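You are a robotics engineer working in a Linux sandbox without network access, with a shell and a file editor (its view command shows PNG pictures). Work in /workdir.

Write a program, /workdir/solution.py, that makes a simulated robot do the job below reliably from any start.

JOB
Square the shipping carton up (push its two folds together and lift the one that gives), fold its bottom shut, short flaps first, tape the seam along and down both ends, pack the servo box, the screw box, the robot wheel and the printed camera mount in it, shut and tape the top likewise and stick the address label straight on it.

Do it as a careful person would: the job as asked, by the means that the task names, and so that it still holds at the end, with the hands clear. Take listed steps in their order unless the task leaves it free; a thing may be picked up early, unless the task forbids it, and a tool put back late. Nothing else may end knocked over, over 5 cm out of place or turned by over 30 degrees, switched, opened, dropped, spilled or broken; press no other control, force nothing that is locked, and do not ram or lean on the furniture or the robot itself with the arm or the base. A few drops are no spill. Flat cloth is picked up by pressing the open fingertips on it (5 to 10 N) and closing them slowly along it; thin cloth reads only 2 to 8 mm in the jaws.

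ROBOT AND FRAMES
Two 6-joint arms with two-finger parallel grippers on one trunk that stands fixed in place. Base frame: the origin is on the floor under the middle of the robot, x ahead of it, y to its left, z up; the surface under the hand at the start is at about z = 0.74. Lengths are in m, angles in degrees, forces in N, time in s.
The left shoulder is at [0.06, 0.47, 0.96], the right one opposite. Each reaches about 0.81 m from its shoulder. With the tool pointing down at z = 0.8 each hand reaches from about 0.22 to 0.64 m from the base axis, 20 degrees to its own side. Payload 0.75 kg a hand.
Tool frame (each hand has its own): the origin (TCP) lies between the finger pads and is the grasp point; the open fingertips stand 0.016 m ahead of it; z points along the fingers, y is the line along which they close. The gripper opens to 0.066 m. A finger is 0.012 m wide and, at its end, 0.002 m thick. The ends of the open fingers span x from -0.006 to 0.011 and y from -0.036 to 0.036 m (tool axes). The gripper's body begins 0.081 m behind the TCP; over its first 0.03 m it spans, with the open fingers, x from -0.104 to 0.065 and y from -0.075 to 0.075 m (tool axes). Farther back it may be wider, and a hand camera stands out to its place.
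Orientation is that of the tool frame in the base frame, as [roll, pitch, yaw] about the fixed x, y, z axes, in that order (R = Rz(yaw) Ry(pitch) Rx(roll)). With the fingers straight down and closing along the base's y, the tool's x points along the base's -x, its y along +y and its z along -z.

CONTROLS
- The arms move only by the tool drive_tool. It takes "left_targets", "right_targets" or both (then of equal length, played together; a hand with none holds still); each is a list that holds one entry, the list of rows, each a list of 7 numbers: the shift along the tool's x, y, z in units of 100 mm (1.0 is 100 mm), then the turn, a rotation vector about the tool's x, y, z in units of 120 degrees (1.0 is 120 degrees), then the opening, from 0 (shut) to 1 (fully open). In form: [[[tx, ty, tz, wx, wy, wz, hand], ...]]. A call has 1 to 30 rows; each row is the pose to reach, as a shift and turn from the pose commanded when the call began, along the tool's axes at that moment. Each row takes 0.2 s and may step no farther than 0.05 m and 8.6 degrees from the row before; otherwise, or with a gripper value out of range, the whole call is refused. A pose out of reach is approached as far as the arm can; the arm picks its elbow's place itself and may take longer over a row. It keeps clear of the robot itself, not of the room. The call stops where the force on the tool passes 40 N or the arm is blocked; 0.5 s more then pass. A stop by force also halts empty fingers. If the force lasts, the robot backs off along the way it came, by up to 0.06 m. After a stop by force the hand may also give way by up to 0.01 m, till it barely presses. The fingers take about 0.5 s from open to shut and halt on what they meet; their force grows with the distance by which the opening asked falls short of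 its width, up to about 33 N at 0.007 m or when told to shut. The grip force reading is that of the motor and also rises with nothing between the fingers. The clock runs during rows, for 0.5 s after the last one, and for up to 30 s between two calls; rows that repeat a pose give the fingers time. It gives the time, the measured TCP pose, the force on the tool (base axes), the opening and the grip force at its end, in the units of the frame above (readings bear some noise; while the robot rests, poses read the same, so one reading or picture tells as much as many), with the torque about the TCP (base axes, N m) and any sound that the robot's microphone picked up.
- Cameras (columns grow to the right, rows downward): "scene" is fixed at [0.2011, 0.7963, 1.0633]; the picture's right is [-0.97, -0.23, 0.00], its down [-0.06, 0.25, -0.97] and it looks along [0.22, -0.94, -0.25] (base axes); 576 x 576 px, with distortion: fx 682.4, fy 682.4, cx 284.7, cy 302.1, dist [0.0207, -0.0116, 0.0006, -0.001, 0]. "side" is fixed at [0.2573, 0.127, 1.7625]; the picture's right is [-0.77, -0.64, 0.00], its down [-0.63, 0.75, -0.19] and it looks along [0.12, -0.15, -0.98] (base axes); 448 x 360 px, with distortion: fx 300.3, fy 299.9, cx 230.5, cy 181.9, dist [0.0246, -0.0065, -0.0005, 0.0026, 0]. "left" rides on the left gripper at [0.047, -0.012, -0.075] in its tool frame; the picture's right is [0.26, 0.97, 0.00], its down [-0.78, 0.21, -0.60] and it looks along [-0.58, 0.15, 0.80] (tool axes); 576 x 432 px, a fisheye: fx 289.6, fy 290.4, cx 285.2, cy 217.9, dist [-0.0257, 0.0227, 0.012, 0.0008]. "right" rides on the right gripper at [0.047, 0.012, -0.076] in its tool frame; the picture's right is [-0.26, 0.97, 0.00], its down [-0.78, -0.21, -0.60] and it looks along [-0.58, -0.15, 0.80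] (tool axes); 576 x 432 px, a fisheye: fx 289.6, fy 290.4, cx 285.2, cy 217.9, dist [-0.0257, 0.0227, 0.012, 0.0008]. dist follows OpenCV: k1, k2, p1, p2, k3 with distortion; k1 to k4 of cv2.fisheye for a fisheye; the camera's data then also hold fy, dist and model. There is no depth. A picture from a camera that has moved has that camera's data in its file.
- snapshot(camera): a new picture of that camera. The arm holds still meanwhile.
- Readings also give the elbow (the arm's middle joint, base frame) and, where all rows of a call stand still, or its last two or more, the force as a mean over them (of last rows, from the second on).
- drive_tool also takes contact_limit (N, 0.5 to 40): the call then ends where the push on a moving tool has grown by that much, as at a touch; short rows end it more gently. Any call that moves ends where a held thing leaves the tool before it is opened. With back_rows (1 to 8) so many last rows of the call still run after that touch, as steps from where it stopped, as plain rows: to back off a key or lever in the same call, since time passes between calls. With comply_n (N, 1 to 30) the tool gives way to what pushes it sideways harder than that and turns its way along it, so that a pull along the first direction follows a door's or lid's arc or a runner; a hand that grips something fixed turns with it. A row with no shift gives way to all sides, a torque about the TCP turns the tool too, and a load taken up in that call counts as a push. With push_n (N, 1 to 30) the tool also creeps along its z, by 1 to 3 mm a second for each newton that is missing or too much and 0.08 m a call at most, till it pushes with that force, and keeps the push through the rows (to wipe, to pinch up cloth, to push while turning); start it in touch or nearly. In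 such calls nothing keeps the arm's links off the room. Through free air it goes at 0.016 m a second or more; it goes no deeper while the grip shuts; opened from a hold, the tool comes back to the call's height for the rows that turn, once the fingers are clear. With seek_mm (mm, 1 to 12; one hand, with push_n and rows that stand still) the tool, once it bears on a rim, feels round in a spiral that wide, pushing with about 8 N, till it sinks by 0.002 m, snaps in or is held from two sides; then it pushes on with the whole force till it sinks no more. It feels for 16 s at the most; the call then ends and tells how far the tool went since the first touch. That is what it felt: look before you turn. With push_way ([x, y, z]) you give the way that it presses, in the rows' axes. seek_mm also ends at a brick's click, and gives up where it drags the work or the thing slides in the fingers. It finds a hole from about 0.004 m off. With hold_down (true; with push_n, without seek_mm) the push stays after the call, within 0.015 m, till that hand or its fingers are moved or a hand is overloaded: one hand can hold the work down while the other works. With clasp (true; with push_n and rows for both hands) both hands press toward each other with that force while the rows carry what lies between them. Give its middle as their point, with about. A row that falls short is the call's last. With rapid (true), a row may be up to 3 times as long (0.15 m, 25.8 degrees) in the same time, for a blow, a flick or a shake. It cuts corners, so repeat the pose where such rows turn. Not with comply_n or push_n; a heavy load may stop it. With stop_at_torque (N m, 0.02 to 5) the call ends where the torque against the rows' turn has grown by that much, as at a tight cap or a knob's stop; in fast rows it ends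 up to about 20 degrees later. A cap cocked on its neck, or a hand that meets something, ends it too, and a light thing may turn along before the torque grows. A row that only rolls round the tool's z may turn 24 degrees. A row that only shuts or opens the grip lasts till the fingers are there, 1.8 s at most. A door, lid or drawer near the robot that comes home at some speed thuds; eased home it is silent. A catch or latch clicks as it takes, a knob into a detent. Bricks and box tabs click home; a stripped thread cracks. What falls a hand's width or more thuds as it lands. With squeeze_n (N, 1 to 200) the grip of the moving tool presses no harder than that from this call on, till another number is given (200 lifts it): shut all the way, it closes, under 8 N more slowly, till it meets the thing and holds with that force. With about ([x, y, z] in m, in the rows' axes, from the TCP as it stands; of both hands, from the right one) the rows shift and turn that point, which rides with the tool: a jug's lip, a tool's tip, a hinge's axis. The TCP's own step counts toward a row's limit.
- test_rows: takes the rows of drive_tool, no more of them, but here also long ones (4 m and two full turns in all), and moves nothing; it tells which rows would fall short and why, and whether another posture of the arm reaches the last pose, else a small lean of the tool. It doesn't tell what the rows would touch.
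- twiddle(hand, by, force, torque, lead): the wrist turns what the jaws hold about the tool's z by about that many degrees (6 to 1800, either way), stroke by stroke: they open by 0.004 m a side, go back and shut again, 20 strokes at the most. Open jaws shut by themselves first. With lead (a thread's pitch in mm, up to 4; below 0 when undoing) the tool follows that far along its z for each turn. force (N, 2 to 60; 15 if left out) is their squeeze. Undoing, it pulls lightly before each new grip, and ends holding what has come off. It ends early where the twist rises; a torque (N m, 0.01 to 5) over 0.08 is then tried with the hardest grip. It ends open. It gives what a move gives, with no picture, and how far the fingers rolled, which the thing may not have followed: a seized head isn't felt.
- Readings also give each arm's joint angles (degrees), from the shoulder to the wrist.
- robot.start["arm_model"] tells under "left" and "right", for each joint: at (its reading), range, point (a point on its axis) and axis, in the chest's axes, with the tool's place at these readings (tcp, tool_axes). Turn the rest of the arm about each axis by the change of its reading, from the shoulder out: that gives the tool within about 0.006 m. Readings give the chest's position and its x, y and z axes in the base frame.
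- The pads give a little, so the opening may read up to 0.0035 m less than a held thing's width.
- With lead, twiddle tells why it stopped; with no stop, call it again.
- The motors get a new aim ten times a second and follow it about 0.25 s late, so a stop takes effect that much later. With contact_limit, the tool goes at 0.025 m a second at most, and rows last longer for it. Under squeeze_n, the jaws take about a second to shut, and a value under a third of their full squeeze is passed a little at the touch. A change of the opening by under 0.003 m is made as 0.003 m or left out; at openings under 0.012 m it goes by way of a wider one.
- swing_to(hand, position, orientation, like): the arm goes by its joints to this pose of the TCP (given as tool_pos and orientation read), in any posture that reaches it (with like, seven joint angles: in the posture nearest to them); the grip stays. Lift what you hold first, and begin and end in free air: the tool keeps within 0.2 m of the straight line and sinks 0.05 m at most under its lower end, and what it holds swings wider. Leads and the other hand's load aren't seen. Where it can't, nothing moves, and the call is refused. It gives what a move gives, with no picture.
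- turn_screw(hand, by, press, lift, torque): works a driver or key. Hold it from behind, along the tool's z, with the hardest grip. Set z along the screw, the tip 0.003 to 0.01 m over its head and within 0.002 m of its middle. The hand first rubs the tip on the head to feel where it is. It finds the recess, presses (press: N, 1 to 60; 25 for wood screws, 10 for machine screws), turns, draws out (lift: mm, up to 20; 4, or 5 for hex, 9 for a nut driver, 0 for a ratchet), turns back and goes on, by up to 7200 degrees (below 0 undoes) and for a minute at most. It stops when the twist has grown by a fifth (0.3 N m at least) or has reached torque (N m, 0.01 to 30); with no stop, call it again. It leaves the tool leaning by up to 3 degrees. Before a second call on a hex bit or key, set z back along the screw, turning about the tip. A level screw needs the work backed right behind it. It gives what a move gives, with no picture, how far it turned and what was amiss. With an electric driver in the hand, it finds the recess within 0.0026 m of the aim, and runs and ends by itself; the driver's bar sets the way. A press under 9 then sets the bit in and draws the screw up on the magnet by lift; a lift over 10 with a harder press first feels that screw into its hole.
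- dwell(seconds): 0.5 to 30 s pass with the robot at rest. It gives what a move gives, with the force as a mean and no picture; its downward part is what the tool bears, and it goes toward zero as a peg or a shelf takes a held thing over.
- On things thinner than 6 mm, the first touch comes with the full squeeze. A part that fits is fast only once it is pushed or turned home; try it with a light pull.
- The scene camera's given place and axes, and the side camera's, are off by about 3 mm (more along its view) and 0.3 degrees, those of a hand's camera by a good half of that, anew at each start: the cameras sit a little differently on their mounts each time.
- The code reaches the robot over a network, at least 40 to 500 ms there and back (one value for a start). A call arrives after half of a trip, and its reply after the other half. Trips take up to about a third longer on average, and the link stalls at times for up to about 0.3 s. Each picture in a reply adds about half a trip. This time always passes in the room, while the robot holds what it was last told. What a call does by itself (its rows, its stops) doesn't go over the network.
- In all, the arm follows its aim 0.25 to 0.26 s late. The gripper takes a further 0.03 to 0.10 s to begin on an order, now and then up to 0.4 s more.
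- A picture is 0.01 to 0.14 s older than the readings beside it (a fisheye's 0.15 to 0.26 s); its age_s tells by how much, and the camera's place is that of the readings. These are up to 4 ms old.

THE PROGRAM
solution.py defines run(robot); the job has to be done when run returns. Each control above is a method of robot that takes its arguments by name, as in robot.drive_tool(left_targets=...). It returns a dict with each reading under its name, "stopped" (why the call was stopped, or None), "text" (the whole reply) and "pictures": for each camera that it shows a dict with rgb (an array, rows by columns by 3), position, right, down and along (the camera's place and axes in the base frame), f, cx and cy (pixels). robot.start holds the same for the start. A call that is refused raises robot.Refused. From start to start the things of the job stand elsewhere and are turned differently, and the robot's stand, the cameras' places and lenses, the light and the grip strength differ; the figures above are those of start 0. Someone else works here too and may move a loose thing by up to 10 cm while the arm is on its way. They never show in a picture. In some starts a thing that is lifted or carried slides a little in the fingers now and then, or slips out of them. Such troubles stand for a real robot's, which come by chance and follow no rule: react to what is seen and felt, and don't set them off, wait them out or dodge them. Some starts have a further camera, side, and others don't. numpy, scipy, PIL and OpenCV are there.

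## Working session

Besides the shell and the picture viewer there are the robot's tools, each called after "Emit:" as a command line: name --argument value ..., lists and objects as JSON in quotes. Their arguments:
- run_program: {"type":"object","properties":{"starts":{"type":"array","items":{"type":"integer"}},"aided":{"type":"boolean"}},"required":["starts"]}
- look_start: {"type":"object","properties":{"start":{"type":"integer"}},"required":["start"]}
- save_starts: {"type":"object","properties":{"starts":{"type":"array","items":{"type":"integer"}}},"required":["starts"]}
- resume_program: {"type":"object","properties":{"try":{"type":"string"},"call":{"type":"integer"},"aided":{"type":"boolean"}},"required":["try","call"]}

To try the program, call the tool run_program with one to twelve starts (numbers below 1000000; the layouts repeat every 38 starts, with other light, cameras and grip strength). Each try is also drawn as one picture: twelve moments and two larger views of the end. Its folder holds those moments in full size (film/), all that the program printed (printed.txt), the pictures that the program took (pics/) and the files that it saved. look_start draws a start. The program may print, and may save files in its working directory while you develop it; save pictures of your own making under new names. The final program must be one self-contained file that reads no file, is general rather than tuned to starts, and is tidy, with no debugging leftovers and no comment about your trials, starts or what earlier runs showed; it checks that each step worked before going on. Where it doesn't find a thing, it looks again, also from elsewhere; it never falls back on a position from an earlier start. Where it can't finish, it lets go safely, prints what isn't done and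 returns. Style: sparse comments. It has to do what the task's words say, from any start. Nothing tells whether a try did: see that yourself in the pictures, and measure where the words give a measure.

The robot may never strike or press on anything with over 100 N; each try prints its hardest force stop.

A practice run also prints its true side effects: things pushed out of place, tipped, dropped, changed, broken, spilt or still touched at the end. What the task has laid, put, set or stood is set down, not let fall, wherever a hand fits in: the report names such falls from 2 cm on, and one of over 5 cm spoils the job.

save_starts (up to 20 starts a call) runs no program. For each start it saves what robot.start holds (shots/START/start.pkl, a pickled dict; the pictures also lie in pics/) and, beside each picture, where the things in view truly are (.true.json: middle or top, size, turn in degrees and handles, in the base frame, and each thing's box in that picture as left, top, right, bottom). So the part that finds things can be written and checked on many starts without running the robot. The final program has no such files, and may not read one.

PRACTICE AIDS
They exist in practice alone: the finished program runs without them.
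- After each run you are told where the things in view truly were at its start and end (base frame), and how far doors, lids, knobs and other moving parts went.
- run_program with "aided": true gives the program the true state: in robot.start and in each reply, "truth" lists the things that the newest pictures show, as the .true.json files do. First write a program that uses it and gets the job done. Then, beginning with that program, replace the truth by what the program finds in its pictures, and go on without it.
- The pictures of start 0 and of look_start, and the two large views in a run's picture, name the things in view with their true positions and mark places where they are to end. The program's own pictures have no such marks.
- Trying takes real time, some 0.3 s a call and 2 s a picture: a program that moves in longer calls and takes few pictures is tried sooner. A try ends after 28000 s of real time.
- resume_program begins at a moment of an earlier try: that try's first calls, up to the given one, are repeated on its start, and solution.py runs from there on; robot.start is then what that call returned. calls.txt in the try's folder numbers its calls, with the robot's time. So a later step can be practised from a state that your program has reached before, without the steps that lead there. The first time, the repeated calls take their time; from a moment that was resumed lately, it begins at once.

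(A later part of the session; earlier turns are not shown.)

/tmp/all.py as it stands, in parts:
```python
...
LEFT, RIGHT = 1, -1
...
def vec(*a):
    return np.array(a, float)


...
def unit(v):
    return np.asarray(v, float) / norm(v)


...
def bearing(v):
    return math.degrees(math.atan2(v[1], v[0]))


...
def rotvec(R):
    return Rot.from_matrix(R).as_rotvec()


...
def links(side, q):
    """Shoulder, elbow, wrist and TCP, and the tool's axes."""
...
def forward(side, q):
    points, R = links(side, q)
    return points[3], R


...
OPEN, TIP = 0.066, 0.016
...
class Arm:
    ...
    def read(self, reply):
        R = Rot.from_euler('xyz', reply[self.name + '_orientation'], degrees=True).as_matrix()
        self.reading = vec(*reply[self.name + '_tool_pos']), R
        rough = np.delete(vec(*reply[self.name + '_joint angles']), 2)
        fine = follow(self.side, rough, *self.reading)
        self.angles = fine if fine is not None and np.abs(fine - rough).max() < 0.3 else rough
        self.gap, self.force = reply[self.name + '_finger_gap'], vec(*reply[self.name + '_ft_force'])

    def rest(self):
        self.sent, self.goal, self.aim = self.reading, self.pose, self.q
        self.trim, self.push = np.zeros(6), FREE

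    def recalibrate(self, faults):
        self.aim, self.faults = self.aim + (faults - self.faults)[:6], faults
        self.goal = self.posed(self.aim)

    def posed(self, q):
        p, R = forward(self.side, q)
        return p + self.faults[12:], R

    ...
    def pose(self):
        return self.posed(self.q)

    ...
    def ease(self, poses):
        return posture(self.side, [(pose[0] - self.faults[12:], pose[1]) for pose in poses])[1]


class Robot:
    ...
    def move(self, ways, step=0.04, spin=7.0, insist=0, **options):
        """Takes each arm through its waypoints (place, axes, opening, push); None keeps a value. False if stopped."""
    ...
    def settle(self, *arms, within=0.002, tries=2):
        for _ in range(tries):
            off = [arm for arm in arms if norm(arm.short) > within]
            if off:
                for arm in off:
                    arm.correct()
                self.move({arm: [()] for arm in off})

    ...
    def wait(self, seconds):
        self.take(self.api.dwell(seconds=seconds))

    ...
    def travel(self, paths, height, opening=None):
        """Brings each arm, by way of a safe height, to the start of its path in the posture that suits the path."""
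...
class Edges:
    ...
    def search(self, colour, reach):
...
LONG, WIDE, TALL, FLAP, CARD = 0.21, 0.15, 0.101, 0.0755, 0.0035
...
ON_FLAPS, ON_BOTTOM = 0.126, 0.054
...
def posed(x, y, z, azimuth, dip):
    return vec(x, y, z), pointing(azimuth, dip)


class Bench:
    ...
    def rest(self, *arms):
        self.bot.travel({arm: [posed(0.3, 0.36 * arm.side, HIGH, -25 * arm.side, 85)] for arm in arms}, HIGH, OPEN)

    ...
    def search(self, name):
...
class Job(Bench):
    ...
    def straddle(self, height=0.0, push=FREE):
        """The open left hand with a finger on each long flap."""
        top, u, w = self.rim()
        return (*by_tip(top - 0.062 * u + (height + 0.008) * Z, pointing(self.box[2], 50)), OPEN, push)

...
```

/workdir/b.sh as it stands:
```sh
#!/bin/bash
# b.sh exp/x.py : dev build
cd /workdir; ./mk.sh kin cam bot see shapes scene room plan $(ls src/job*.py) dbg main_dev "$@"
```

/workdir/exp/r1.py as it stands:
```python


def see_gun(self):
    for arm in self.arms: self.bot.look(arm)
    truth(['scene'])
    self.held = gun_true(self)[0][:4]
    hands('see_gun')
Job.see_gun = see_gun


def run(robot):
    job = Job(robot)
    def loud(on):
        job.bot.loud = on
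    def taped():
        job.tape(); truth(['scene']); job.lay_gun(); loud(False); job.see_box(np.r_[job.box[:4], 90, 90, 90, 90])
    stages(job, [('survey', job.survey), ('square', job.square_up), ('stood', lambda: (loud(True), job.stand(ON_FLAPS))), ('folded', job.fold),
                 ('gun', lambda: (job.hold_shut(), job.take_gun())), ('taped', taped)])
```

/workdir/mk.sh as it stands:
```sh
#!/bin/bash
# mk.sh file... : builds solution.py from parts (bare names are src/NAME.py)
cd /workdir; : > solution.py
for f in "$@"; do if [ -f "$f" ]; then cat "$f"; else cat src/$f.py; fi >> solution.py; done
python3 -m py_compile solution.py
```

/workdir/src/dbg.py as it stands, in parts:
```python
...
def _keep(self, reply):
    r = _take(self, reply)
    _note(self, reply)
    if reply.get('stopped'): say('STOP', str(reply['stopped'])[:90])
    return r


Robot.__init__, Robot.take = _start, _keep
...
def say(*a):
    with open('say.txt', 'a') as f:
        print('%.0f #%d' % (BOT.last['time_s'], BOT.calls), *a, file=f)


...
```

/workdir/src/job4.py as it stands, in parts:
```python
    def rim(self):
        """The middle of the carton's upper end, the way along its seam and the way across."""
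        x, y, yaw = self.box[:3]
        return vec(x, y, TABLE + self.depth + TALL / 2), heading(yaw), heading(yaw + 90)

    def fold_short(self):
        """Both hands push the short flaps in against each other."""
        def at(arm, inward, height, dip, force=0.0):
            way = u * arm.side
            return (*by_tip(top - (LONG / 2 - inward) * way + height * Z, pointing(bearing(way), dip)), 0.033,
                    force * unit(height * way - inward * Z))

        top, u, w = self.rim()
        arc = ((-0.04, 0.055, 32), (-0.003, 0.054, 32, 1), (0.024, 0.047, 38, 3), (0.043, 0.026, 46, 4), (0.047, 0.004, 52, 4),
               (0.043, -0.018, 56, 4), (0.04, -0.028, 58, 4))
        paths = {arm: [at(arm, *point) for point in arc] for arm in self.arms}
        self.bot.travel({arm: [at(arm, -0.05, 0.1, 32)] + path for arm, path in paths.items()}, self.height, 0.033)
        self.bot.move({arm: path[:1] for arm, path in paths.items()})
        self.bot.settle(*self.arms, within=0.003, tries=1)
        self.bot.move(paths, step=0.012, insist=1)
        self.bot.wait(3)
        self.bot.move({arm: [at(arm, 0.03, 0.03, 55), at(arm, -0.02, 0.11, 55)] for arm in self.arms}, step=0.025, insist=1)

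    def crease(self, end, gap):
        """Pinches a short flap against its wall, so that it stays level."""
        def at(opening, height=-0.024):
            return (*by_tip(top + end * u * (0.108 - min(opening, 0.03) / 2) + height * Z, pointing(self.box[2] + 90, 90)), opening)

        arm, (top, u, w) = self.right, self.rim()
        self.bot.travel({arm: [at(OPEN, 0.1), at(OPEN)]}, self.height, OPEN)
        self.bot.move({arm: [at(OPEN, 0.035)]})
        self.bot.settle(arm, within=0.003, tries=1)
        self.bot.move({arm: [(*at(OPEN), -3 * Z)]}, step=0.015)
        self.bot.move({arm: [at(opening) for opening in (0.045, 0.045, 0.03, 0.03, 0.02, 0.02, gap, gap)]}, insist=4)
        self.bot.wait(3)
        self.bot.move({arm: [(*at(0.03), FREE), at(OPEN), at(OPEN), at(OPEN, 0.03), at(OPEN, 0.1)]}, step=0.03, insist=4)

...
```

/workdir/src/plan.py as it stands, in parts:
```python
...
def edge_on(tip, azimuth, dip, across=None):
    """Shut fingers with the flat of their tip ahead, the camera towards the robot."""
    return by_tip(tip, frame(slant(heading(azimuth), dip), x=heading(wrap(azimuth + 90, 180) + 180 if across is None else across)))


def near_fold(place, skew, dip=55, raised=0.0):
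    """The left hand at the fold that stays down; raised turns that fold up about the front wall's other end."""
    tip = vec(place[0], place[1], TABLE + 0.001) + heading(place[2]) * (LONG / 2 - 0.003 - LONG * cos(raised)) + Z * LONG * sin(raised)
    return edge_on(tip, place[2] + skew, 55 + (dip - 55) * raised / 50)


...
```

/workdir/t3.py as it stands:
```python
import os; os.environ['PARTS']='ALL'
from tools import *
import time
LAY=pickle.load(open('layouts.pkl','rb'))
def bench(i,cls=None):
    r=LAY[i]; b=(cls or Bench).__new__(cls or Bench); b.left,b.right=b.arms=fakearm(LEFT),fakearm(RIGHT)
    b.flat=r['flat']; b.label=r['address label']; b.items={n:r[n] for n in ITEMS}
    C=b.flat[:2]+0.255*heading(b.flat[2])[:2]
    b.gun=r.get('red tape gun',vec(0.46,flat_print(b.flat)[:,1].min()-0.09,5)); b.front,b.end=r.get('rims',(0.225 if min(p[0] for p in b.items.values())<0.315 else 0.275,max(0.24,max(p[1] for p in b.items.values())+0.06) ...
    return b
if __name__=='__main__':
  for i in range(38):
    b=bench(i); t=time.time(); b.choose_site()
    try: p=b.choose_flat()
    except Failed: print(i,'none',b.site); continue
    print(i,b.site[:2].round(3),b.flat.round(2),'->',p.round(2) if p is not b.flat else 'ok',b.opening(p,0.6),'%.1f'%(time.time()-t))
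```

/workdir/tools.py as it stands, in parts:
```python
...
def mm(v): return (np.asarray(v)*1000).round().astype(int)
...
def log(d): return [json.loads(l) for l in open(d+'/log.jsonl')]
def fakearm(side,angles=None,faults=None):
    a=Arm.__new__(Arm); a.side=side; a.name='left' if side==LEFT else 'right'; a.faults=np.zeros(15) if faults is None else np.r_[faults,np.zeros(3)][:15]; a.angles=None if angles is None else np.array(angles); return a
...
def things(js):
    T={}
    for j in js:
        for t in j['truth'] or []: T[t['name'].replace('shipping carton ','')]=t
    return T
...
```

```bash
cd /workdir && cut -c1-170 runs/056_start5/say.txt
```

```text
147 #100 pad55 flap from -82 82 line-normal 18: yaw -82 sq 82 fl 0| yaw -82 sq 82 fl 2| yaw -82 sq 84 fl 3| yaw -82 sq 87 fl 6|
164 #112 level20 shut wall from -82 87 line-normal -8: yaw -82 sq 87 fl 1| yaw -82 sq 87 fl 1| yaw -82 sq 86 fl 1| yaw -82 sq 81 fl 1|
177 #122 level32 open wall from -82 81 line-normal -2: yaw -82 sq 81 fl 1| yaw -81 sq 81 fl 1| yaw -80 sq 79 fl 1| yaw -73 sq 72 fl 1|
189 #132 edge45 shut wall from -73 72 line-normal 27: yaw -73 sq 72 fl 1| yaw -73 sq 74 fl 1| yaw -73 sq 74 fl 1| yaw -70 sq 75 fl 1|
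197 #141 edge45 shut flap from -70 75 line-normal 24: yaw -70 sq 75 fl 1| yaw -67 sq 75 fl 1| yaw -62 sq 75 fl 2| yaw -57 sq 75 fl 3|
211 #152 level20 shut flap from -57 75 line-normal 24: yaw -57 sq 75 fl 1| yaw -54 sq 75 fl 1| yaw -48 sq 75 fl 1| yaw -42 sq 75 fl 2|
```

```bash
cd /workdir && python - <<'E'
from tools import *
L=log('runs/054_start2')
for j in L[42:76]:
    if j['pic']: continue
    T=things([j]); c=T.get('shipping carton')
    P=[]
    for n in ('left','right'):
        a=fakearm(LEFT if n=='left' else RIGHT,j[n]['angles'],j[n]['faults']); p,R=a.pose; P.append((mm(p+TIP*R[:,2]),round(math.degrees(math.asin(-R[2,2]))),mm(j[n]['short']),np.round(j[n]['force']).astype(int)))
    if P[1][0][2]<800: print(j['n'],c and (mm(c['centre'][:2]),c['yaw']),*P[0],'|',*P[1])
print({k:(v['centre'],v.get('yaw')) for k,v in things(L).items() if 'gun' in k or 'feeder' in k})
E
```

```text
44 (array([ 465, -222]), -112.0) [ 302  359 1033] 85 [0 0 1] [ 5 -2  1] | [ 433 -292  769] 75 [1 0 0] [2 1 4]
45 (array([ 423, -212]), -110.0) [ 301  359 1033] 85 [0 0 1] [ 5 -3  1] | [ 390 -284  751] 75 [-2  0 -2] [8 1 2]
54 (array([ 415, -201]), -104.0) [ 260 -140  784] 65 [ 13   3 -35] [-4 14  2] | [ 416 -365  750] 55 [-2  0  0] [-5 -2  6]
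55 (array([ 414, -200]), -103.0) [ 260 -142  873] 65 [  0   2 -39] [ 0  0 -5] | [ 416 -364  799] 54 [ 0 -1  0] [ 3  1 -6]
72 (array([ 415, -199]), -104.0) [ 232 -121  888] 72 [  17   -5 -139] [ 2 -7  0] | [ 417 -348  756] 54 [-3 -3 -7] [-4 -2  4]
{'label feeder': ([0.553, 0.041, 0.777], -96.0), 'red tape gun': ([0.507, -0.539, 0.769], 19.0)}
```

View /workdir/runs/054_start2/film.png

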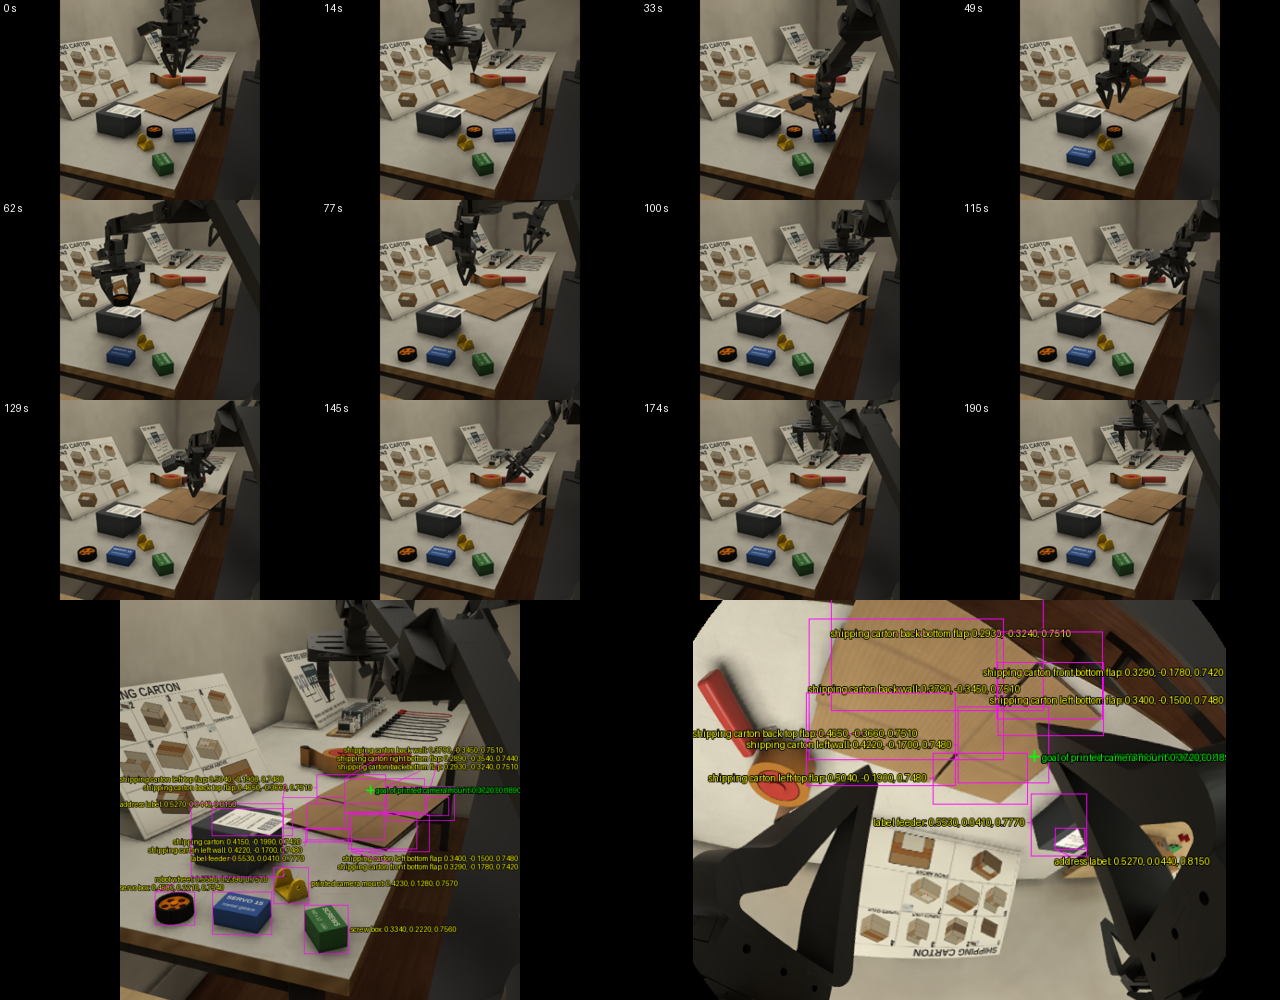

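```bash
cd /workdir && sed -n '53,56p;70,73p' runs/054_start2/calls.txt | cut -c1-260; python - <<'E'
from tools import *
L=log('runs/054_start2')
for j in L[52:55]+L[69:73]:
    print(j['n'],np.round(j['left']['angles']),np.round(j['left']['aim']),mm(links(LEFT,j['left']['aim'])[0][1:]).tolist())
E
```

```text
53 108.6 s drive_tool
54 113.5 s drive_tool
55 115.1 s drive_tool
56 119.2 s drive_tool
70 137.6 s snapshot
71 138.8 s drive_tool
72 142.9 s drive_tool
73 145.3 s drive_tool
53 [61. 54. 53.  2. 47. 86.] [61. 58. 53.  3. 44. 83.] [[199, 219, 1067], [334, -26, 960], [369, -103, 779]]
54 [ 73.  53.  60.  -5.  41. 100.] [71. 57. 60. -4. 38. 98.] [[150, 201, 1075], [235, -53, 940], [269, -130, 759]]
55 [73. 46. 55. -4. 53. 99.] [73. 49. 59. -3. 48. 97.] [[139, 217, 1114], [224, -56, 1025], [256, -133, 844]]
70 [66. 49. 42. -0. 71. 78.] [66. 46. 45. -0. 61.  0.] [[165, 235, 1126], [287, -39, 1120], [326, -124, 943]]
71 [66. 49. 42. -0. 71. 78.] [65. 58. 50.  1. 57. 85.] [[182, 211, 1067], [304, -46, 973], [323, -94, 780]]
72 [75. 43. 56. -3. 62. 87.] [73. 59. 53. -1. 53. 95.] [[145, 195, 1063], [227, -72, 953], [246, -120, 760]]
73 [77. 43. 14. -4. 97. 76.] [75. 42. 48. -2. 71. 85.] [[126, 232, 1141], [205, -57, 1138], [229, -115, 948]]
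```

```bash
cd /workdir && python - <<'E'
s=open('src/dbg.py').read()
s=s.replace("""    if reply.get('stopped'): say('STOP', str(reply['stopped'])[:90])""","""    if reply.get('stopped'): say('STOP', str(reply['stopped'])[:90])
    elif re.search('reach|short|clear', reply['text']): say('SHORT', reply['text'].split('\\ntime_s')[0][:330].replace('\\n', ' / '))""")
open('src/dbg.py','w').write(s)
E
cat > exp/r2.py <<'E'


def run(robot):
    job = Job(robot)
    bot, left, right = job.bot, job.left, job.right
    L = [_json.loads(l) for l in open('/workdir/runs/054_start2/log.jsonl')]
    for a in job.arms: a.recalibrate(np.array(L[60][a.name]['faults'])); a.rest()
    say(left.angles.round(), right.angles.round(), mm(right.pose[0]))
    def test(arm, q):
        p, R = forward(arm.side, np.array(q, float)); p0, R0 = arm.reading
        r = robot.test_rows(**{arm.name + '_targets': [[[*map(float, R0.T @ (p - p0) * 10), *map(float, np.degrees(rotvec(R0.T @ R)) / 120), 1.0]]]})
        say(q, mm(links(arm.side, q)[0][1:]).tolist(), r['text'][:400].replace('\n', ' / '))
    test(left, [71, 57, 60, -4, 38, 98]); test(left, [73, 59, 53, -1, 53, 95]); test(left, [66, 46, 45, 0, 61, 0])
    bot.move({left: [left.posed(vec(71, 50, 58, -4, 45, 98)), left.posed(vec(71, 58, 60, -4, 38, 98))]})
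    say(left.angles.round())
E
./b.sh exp/r2.py
```

```text
(no output)
```

Emit:
resume_program --try "054_start2" --call 53

```text
start 2: the program ran to its end; ended at 112 s after 4 calls; force stops 0; side effects: none; picture: runs/057_start2/film.png
truly, at the start (base frame, m): shipping carton middle [0.465, -0.222, 0.742], turned -112.0 degrees; servo box middle [0.324, 0.038, 0.754], turned -155.0 degrees; shipping carton inside top [0.424, -0.205, 0.818], turned -112.0 degrees; screw box middle [0.334, 0.222, 0.756], turned 131.0 degrees; robot wheel middle [0.425, 0.042, 0.751], turned 156.0 degrees; printed camera mount middle [0.423, 0.128, 0.757], turned 142.0 degrees; address label middle [0.527, 0.044, 0.815], turned -96.0 degrees; shipping carton left bottom flap middle [0.398, -0.162, 0.748], turned to 0.0 degrees (shut 90.0, open 0.0); shipping carton front bottom flap middle [0.383, -0.188, 0.742], turned to 0.0 degrees (shut 90.0, open 0.0); label feeder middle [0.553, 0.041, 0.777], turned -96.0 degrees; shipping carton left wall middle [0.476, -0.194, 0.748], turned to 2.0 degrees (shut 90.0, open 0.0); shipping carton back bottom flap middle [0.327, -0.327, 0.751], turned to 0.0 degrees (shut 90.0, open 0.0); shipping carton back wall middle [0.409, -0.361, 0.751], turned to 178.0 degrees (shut 90.0, open 0.0); shipping carton right bottom flap middle [0.319, -0.357, 0.744], turned to -0.0 degrees (shut 90.0, open 0.0); shipping carton left top flap middle [0.555, -0.225, 0.748], turned to 0.0 degrees (shut 90.0, open 0.0); shipping carton front top flap middle [0.548, -0.255, 0.742], turned to 0.0 degrees (shut 90.0, open 0.0)
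truly, at the end (base frame, m): shipping carton middle [0.423, -0.212, 0.742], turned -110.0 degrees; servo box middle [0.458, 0.221, 0.754], turned 180.0 degrees; shipping carton inside top [0.381, -0.197, 0.818], turned -110.0 degrees; screw box middle [0.334, 0.222, 0.756], turned 131.0 degrees; robot wheel middle [0.558, 0.239, 0.751], turned 111.0 degrees; printed camera mount middle [0.423, 0.128, 0.757], turned 142.0 degrees; address label middle [0.527, 0.044, 0.815], turned -96.0 degrees; shipping carton left bottom flap middle [0.354, -0.155, 0.748], turned to 0.0 degrees (shut 90.0, open 0.0); shipping carton front bottom flap middle [0.34, -0.182, 0.742], turned to 0.0 degrees (shut 90.0, open 0.0); shipping carton back wall middle [0.371, -0.353, 0.751], turned to 178.0 degrees (shut 90.0, open 0.0); shipping carton back top flap middle [0.455, -0.384, 0.751], turned to -0.0 degrees (shut 90.0, open 0.0); shipping carton back bottom flap middle [0.288, -0.322, 0.751], turned to 0.0 degrees (shut 90.0, open 0.0); shipping carton right bottom flap middle [0.281, -0.352, 0.744], turned to -0.0 degrees (shut 90.0, open 0.0); shipping carton left wall middle [0.434, -0.184, 0.748], turned to 2.0 degrees (shut 90.0, open 0.0); shipping carton front top flap middle [0.506, -0.243, 0.742], turned to 0.0 degrees (shut 90.0, open 0.0); red tape gun middle [0.507, -0.539, 0.769], turned 19.0 degrees
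truly, parts that move: shipping carton left bottom flap turns from 90 (shut) to 0 (open) degrees: 0 at the start, 0 to 0 on the way, 0 at the end; shipping carton front bottom flap turns from 90 (shut) to 0 (open) degrees: 0 at the start, 0 to 0 on the way, 0 at the end; shipping carton left wall turns from 90 (shut) to 0 (open) degrees: 2 at the start, 2 to 2 on the way, 2 at the end; shipping carton back bottom flap turns from 90 (shut) to 0 (open) degrees: 0 at the start, 0 to 0 on the way, 0 at the end; shipping carton back wall turns from 90 (shut) to 0 (open) degrees: 178 at the start, 178 to 178 on the way, 178 at the end; shipping carton right bottom flap turns from 90 (shut) to 0 (open) degrees: -0 at the start, -0 to -0 on the way, -0 at the end; shipping carton left top flap turns from 90 (shut) to 0 (open) degrees: 0 at the start, 0 to 0 on the way, 0 at the end; shipping carton front top flap turns from 90 (shut) to 0 (open) degrees: 0 at the start, 0 to 0 on the way, 0 at the end
```

```bash
cd /workdir && cat runs/057_start2/say.txt
```

```text
109 #0 [61. 54. 53.  2. 47. 86.] [ 14.  -1. 145.  13.   1.  78.] [ 393 -379  851]
109 #0 [71, 57, 60, -4, 38, 98] [[153, 201, 1073], [240, -52, 937], [275, -129, 756]] every row is in reach
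109 #0 [73, 59, 53, -1, 53, 95] [[144, 195, 1063], [226, -71, 951], [243, -120, 758]] every row is in reach
109 #0 [66, 46, 45, 0, 61, 0] [[165, 235, 1125], [287, -39, 1120], [325, -125, 943]] every row is in reach
112 #1 [ 72.  57.  60.  -5.  37. 100.]
```

```bash
cd /workdir && python - <<'E'
s=open('src/job4.py').read()
a=s.index('    def fold_short('); b=s.index('    def crease(')
s=s[:a]+'''    def fold_short(self):
        """Both hands push the short flaps in against each other."""
        def at(arm, inward, height, gap=0.03, force=0.0):
            way = u * arm.side
            spot = top - (LONG / 2 - inward) * way + height * Z - (0.015 + (90 - self.box[3]) / 1000 * arm.side * (inward < 0.03)) * w
            return (*by_pad(spot, bearing(way), 53, gap), force * unit(height * way - inward * Z))

        top, u, w = self.rim()
        arc = ((-0.035, 0.056), (-0.004, 0.056, 0.03, 1), (0.022, 0.05, 0.03, 3), (0.04, 0.034, 0.026, 4), (0.047, 0.012, 0.02, 4),
               (0.046, -0.012, 0.015, 4), (0.04, -0.026, 0.015, 4))
        paths = {arm: [at(arm, *point) for point in arc] for arm in self.arms}
        self.bot.travel({arm: [at(arm, -0.04, 0.1)] + path for arm, path in paths.items()}, self.height, 0.03)
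        self.bot.move({arm: path[:1] for arm, path in paths.items()})
        self.bot.settle(*self.arms, within=0.003, tries=1)
        self.bot.move(paths, step=0.012, insist=1)
        self.bot.wait(3)
        self.bot.move({arm: [at(arm, 0.03, 0.03, 0.015), at(arm, -0.02, 0.11)] for arm in self.arms}, step=0.025, insist=1)

'''+s[b:]
open('src/job4.py','w').write(s)
s=open('src/plan.py').read()
s=s.replace('''def near_fold(''','''def by_pad(spot, azimuth, dip, gap):
    """Open fingers, one over the other, with the end of the lower one's pad at a spot."""
    p, R = edge_on(spot, azimuth, dip)
    return p + R[:, 1] * np.sign(R[2, 1]) * gap / 2, R, gap


def near_fold(''')
open('src/plan.py','w').write(s)
E
cat > t7.py <<'E'
from t3 import *
b=bench(1,Job)
for depth in (ON_FLAPS,ON_BOTTOM):
  for site in ((0.33,-0.14,-82),(0.37,-0.14,-82),(0.37,-0.17,-90),(0.35,-0.15,-75)):
    b.box=np.r_[site,90,0,0,0,0]; b.depth=depth; top,u,w=b.rim()
    def at(arm, inward, height, gap=0.03, force=0.0):
        way = u * arm.side
        return by_pad(top - (LONG / 2 - inward) * way + height * Z-0.015*w, bearing(way), 53,gap)
    arc = ((-0.04,0.1),(-0.035, 0.056), (-0.004, 0.056, 0.03, 1), (0.022, 0.05, 0.03, 3), (0.04, 0.034, 0.026, 4), (0.047, 0.012, 0.02, 4), (0.046, -0.012, 0.015, 4), (0.04, -0.026, 0.015, 4))
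    print(depth,site,[round(a.ease([at(a,*p) for p in arc])) for a in b.arms], round(b.left.ease([b.straddle(0.08),b.straddle()])))
E
python t7.py; ./b.sh exp/r1.py
```

```text
0.126 (0.33, -0.14, -82) [29, 38] 29
0.126 (0.37, -0.14, -82) [33, 46] 34
0.126 (0.37, -0.17, -90) [27, 38] 29
0.126 (0.35, -0.15, -75) [28, 43] 28
0.054 (0.33, -0.14, -82) [20, 35] 20
0.054 (0.37, -0.14, -82) [24, 40] 25
0.054 (0.37, -0.17, -90) [22, 35] 24
0.054 (0.35, -0.15, -75) [19, 43] 18
```

Emit:
run_program --starts '[1,2,5]' --aided true

```text
start 1: the program ran to its end; ended at 296 s after 187 calls; force stops 0; side effects: none; picture: runs/058_start1/film.png
truly, at the start (base frame, m): shipping carton middle [0.392, -0.043, 0.742], turned -77.0 degrees; servo box middle [0.318, 0.176, 0.754], turned -115.0 degrees; shipping carton inside top [0.349, -0.053, 0.818], turned -77.0 degrees; screw box middle [0.414, 0.184, 0.756], turned -37.0 degrees; robot wheel middle [0.418, 0.288, 0.751], turned 68.0 degrees; printed camera mount middle [0.33, 0.297, 0.757], turned 37.0 degrees; address label middle [0.592, 0.253, 0.815], turned -87.0 degrees; shipping carton left bottom flap middle [0.303, -0.032, 0.748], turned to 0.0 degrees (shut 90.0, open 0.0); shipping carton front bottom flap middle [0.305, -0.062, 0.742], turned to 0.0 degrees (shut 90.0, open 0.0); shipping carton left wall middle [0.385, -0.013, 0.748], turned to 2.0 degrees (shut 90.0, open 0.0); shipping carton back bottom flap middle [0.339, -0.208, 0.751], turned to 0.0 degrees (shut 90.0, open 0.0); shipping carton back wall middle [0.425, -0.189, 0.751], turned to 178.0 degrees (shut 90.0, open 0.0); shipping carton right bottom flap middle [0.349, -0.237, 0.744], turned to -0.0 degrees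 (shut 90.0, open 0.0); shipping carton left top flap middle [0.468, 0.005, 0.748], turned to 0.0 degrees (shut 90.0, open 0.0); shipping carton front top flap middle [0.479, -0.023, 0.742], turned to 0.0 degrees (shut 90.0, open 0.0); shipping carton back top flap middle [0.512, -0.169, 0.751], turned to 0.0 degrees (shut 90.0, open 0.0)
truly, at the end (base frame, m): shipping carton middle [0.295, -0.099, 0.866], turned -98.0 degrees; servo box middle [0.49, 0.362, 0.754], turned -179.0 degrees; shipping carton inside top [0.371, -0.11, 0.911], turned -98.0 degrees; screw box middle [0.478, 0.182, 0.756], turned -179.0 degrees; robot wheel middle [0.418, 0.288, 0.751], turned 68.0 degrees; printed camera mount middle [0.33, 0.297, 0.757], turned 37.0 degrees; address label middle [0.592, 0.253, 0.815], turned -87.0 degrees; shipping carton left bottom flap middle [0.379, -0.045, 0.913], turned to 90.1 degrees (shut 90.0, open 0.0); shipping carton right bottom flap middle [0.362, -0.181, 0.913], turned to 90.5 degrees (shut 90.0, open 0.0); shipping carton front bottom flap middle [0.333, -0.104, 0.917], turned to 90.3 degrees (shut 90.0, open 0.0); shipping carton left wall middle [0.386, -0.007, 0.866], turned to 87.4 degrees (shut 90.0, open 0.0); shipping carton back bottom flap middle [0.408, -0.122, 0.917], turned to 90.3 degrees (shut 90.0, open 0.0); shipping carton right wall middle [0.355, -0.219, 0.866], turned to 87.4 degrees (shut 90.0, open 0.0); shipping carton back wall middle [0.446, -0.128, 0.866], turned to 92.6 degrees (shut 90.0, open 0.0); shipping carton left top flap middle [0.386, -0.007, 0.782], turned to -0.0 degrees (shut 90.0, open 0.0); shipping carton front top flap middle [0.295, -0.099, 0.778], turned to 0.6 degrees (shut 90.0, open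 0.0)
truly, parts that move: shipping carton left bottom flap turns from 90 (shut) to 0 (open) degrees: 0 at the start, 0 to 153 on the way, 90.1 at the end; shipping carton front bottom flap turns from 90 (shut) to 0 (open) degrees: 0 at the start, -1.1 to 90.3 on the way, 90.3 at the end; shipping carton left wall turns from 90 (shut) to 0 (open) degrees: 2 at the start, 2 to 135 on the way, 87.4 at the end; shipping carton back bottom flap turns from 90 (shut) to 0 (open) degrees: 0 at the start, -10.4 to 90.3 on the way, 90.3 at the end; shipping carton back wall turns from 90 (shut) to 0 (open) degrees: 178 at the start, 45 to 178 on the way, 92.6 at the end; shipping carton right bottom flap turns from 90 (shut) to 0 (open) degrees: -0 at the start, -0 to 155.3 on the way, 90.5 at the end; shipping carton left top flap turns from 90 (shut) to 0 (open) degrees: 0 at the start, 0 to 0 on the way, -0 at the end; shipping carton front top flap turns from 90 (shut) to 0 (open) degrees: 0 at the start, -3.4 to 1.5 on the way, 0.6 at the end

start 2: the program ran to its end; ended at 192 s after 97 calls; force stops 0; side effects: none; picture: runs/058_start2/film.png
truly, at the start (base frame, m): shipping carton middle [0.465, -0.222, 0.742], turned -112.0 degrees; servo box middle [0.324, 0.038, 0.754], turned -155.0 degrees; shipping carton inside top [0.424, -0.205, 0.818], turned -112.0 degrees; screw box middle [0.334, 0.222, 0.756], turned 131.0 degrees; robot wheel middle [0.425, 0.042, 0.751], turned 156.0 degrees; printed camera mount middle [0.423, 0.128, 0.757], turned 142.0 degrees; address label middle [0.527, 0.044, 0.815], turned -96.0 degrees; shipping carton left bottom flap middle [0.398, -0.162, 0.748], turned to 0.0 degrees (shut 90.0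, open 0.0); shipping carton front bottom flap middle [0.383, -0.188, 0.742], turned to 0.0 degrees (shut 90.0, open 0.0); label feeder middle [0.553, 0.041, 0.777], turned -96.0 degrees; shipping carton left wall middle [0.476, -0.194, 0.748], turned to 2.0 degrees (shut 90.0, open 0.0); shipping carton back bottom flap middle [0.327, -0.327, 0.751], turned to 0.0 degrees (shut 90.0, open 0.0); shipping carton back wall middle [0.409, -0.361, 0.751], turned to 178.0 degrees (shut 90.0, open 0.0); shipping carton right bottom flap middle [0.319, -0.357, 0.744], turned to -0.0 degrees (shut 90.0, open 0.0); shipping carton left top flap middle [0.555, -0.225, 0.748], turned to 0.0 degrees (shut 90.0, open 0.0); shipping carton front top flap middle [0.548, -0.255, 0.742], turned to 0.0 degrees (shut 90.0, open 0.0)
truly, at the end (base frame, m): shipping carton middle [0.428, -0.215, 0.742], turned -114.0 degrees; servo box middle [0.457, 0.222, 0.754], turned -180.0 degrees; shipping carton inside top [0.387, -0.197, 0.818], turned -114.0 degrees; screw box middle [0.334, 0.222, 0.756], turned 131.0 degrees; robot wheel middle [0.559, 0.237, 0.751], turned 111.0 degrees; printed camera mount middle [0.423, 0.128, 0.757], turned 142.0 degrees; address label middle [0.527, 0.044, 0.815], turned -96.0 degrees; shipping carton left bottom flap middle [0.363, -0.153, 0.748], turned to 0.0 degrees (shut 90.0, open 0.0); shipping carton front bottom flap middle [0.347, -0.179, 0.742], turned to 0.0 degrees (shut 90.0, open 0.0); shipping carton back bottom flap middle [0.286, -0.315, 0.751], turned to 0.0 degrees (shut 90.0, open 0.0); shipping carton right bottom flap middle [0.277, -0.345, 0.744], turned to -0.0 degrees (shut 90.0, open 0.0); shipping carton left wall middle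 [0.44, -0.187, 0.748], turned to 2.0 degrees (shut 90.0, open 0.0); shipping carton back wall middle [0.367, -0.352, 0.751], turned to 178.0 degrees (shut 90.0, open 0.0); shipping carton back top flap middle [0.448, -0.388, 0.751], turned to 0.0 degrees (shut 90.0, open 0.0); shipping carton left top flap middle [0.518, -0.222, 0.748], turned to 0.0 degrees (shut 90.0, open 0.0); shipping carton front top flap middle [0.509, -0.251, 0.742], turned to 0.0 degrees (shut 90.0, open 0.0)
truly, parts that move: shipping carton left bottom flap turns from 90 (shut) to 0 (open) degrees: 0 at the start, 0 to 0 on the way, 0 at the end; shipping carton front bottom flap turns from 90 (shut) to 0 (open) degrees: 0 at the start, 0 to 0 on the way, 0 at the end; shipping carton left wall turns from 90 (shut) to 0 (open) degrees: 2 at the start, 2 to 2 on the way, 2 at the end; shipping carton back bottom flap turns from 90 (shut) to 0 (open) degrees: 0 at the start, 0 to 0 on the way, 0 at the end; shipping carton back wall turns from 90 (shut) to 0 (open) degrees: 178 at the start, 178 to 178 on the way, 178 at the end; shipping carton right bottom flap turns from 90 (shut) to 0 (open) degrees: -0 at the start, -0 to -0 on the way, -0 at the end; shipping carton left top flap turns from 90 (shut) to 0 (open) degrees: 0 at the start, 0 to 0 on the way, 0 at the end; shipping carton front top flap turns from 90 (shut) to 0 (open) degrees: 0 at the start, 0 to 0 on the way, 0 at the end
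FAILED Failed('the flat carton could not be brought within reach')

start 5: the program ran to its end; ended at 248 s after 141 calls; force stops 1, the hardest at 40 N; side effects: none; picture: runs/058_start5/film.png
truly, at the start (base frame, m): shipping carton middle [0.351, -0.098, 0.742], turned -63.0 degrees; servo box middle [0.302, 0.077, 0.754], turned -64.0 degrees; shipping carton inside top [0.311, -0.118, 0.818], turned -63.0 degrees; screw box middle [0.346, 0.168, 0.756], turned 28.0 degrees; robot wheel middle [0.354, 0.271, 0.751], turned -15.0 degrees; printed camera mount middle [0.504, 0.011, 0.757], turned 105.0 degrees; address label middle [0.511, 0.219, 0.815], turned -106.0 degrees; label feeder middle [0.536, 0.212, 0.777], turned -106.0 degrees; shipping carton left bottom flap middle [0.262, -0.109, 0.748], turned to 0.0 degrees (shut 90.0, open 0.0); shipping carton front bottom flap middle [0.272, -0.138, 0.742], turned to 0.0 degrees (shut 90.0, open 0.0); shipping carton left top flap middle [0.414, -0.033, 0.748], turned to 0.0 degrees (shut 90.0, open 0.0); shipping carton left wall middle [0.338, -0.071, 0.748], turned to 2.0 degrees (shut 90.0, open 0.0); shipping carton back bottom flap middle [0.339, -0.272, 0.751], turned to 0.0 degrees (shut 90.0, open 0.0); shipping carton front top flap middle [0.43, -0.058, 0.742], turned to 0.0 degrees (shut 90.0, open 0.0); shipping carton back wall middle [0.418, -0.232, 0.751], turned to 178.0 degrees (shut 90.0, open 0.0); shipping carton back top flap middle [0.498, -0.192, 0.751], turned to 0.0 degrees (shut 90.0, open 0.0)
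truly, at the end (base frame, m): shipping carton middle [0.333, -0.105, 0.866], turned -57.0 degrees; servo box middle [0.258, 0.225, 0.754], turned -179.0 degrees; shipping carton inside top [0.397, -0.062, 0.911], turned -57.0 degrees; screw box middle [0.384, 0.166, 0.756], turned 1.0 degrees; robot wheel middle [0.354, 0.271, 0.751], turned -15.0 degrees; printed camera mount middle [0.504, 0.011, 0.757], turned 105.0 degrees; address label middle [0.511, 0.219, 0.815], turned -106.0 degrees; shipping carton front bottom flap middle [0.325, -0.11, 0.954], turned to -14.7 degrees (shut 90.0, open 0.0); shipping carton left bottom flap middle [0.35, 0.004, 0.947], turned to 26.5 degrees (shut 90.0, open 0.0); shipping carton right bottom flap middle [0.465, -0.169, 0.95], turned to -16.1 degrees (shut 90.0, open 0.0); shipping carton back bottom flap middle [0.471, -0.035, 0.955], turned to -1.1 degrees (shut 90.0, open 0.0); shipping carton left wall middle [0.343, 0.019, 0.866], turned to 83.0 degrees (shut 90.0, open 0.0); shipping carton right wall middle [0.46, -0.159, 0.866], turned to 83.0 degrees (shut 90.0, open 0.0); shipping carton back wall middle [0.47, -0.036, 0.866], turned to 97.0 degrees (shut 90.0, open 0.0); shipping carton left top flap middle [0.343, 0.02, 0.781], turned to -1.0 degrees (shut 90.0, open 0.0); shipping carton front top flap middle [0.33, -0.107, 0.778], turned to -5.9 degrees (shut 90.0, open 0.0)
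truly, parts that move: shipping carton left bottom flap turns from 90 (shut) to 0 (open) degrees: 0 at the start, -35.7 to 62.6 on the way, 26.5 at the end; shipping carton front bottom flap turns from 90 (shut) to 0 (open) degrees: 0 at the start, -32.2 to 0.2 on the way, -14.7 at the end; shipping carton left top flap turns from 90 (shut) to 0 (open) degrees: 0 at the start, -1.2 to 0 on the way, -1 at the end; shipping carton left wall turns from 90 (shut) to 0 (open) degrees: 2 at the start, 2 to 135 on the way, 83 at the end; shipping carton back bottom flap turns from 90 (shut) to 0 (open) degrees: 0 at the start, -9.5 to 0.2 on the way, -1.1 at the end; shipping carton front top flap turns from 90 (shut) to 0 (open) degrees: 0 at the start, -19.1 to 1.4 on the way, -5.9 at the end; shipping carton back wall turns from 90 (shut) to 0 (open) degrees: 178 at the start, 45 to 178 on the way, 97 at the end; shipping carton back top flap turns from 90 (shut) to 0 (open) degrees: 0 at the start, 0 to 0.9 on the way, 0.9 at the end
FAILED Failed('the short flaps do not stay down')
```

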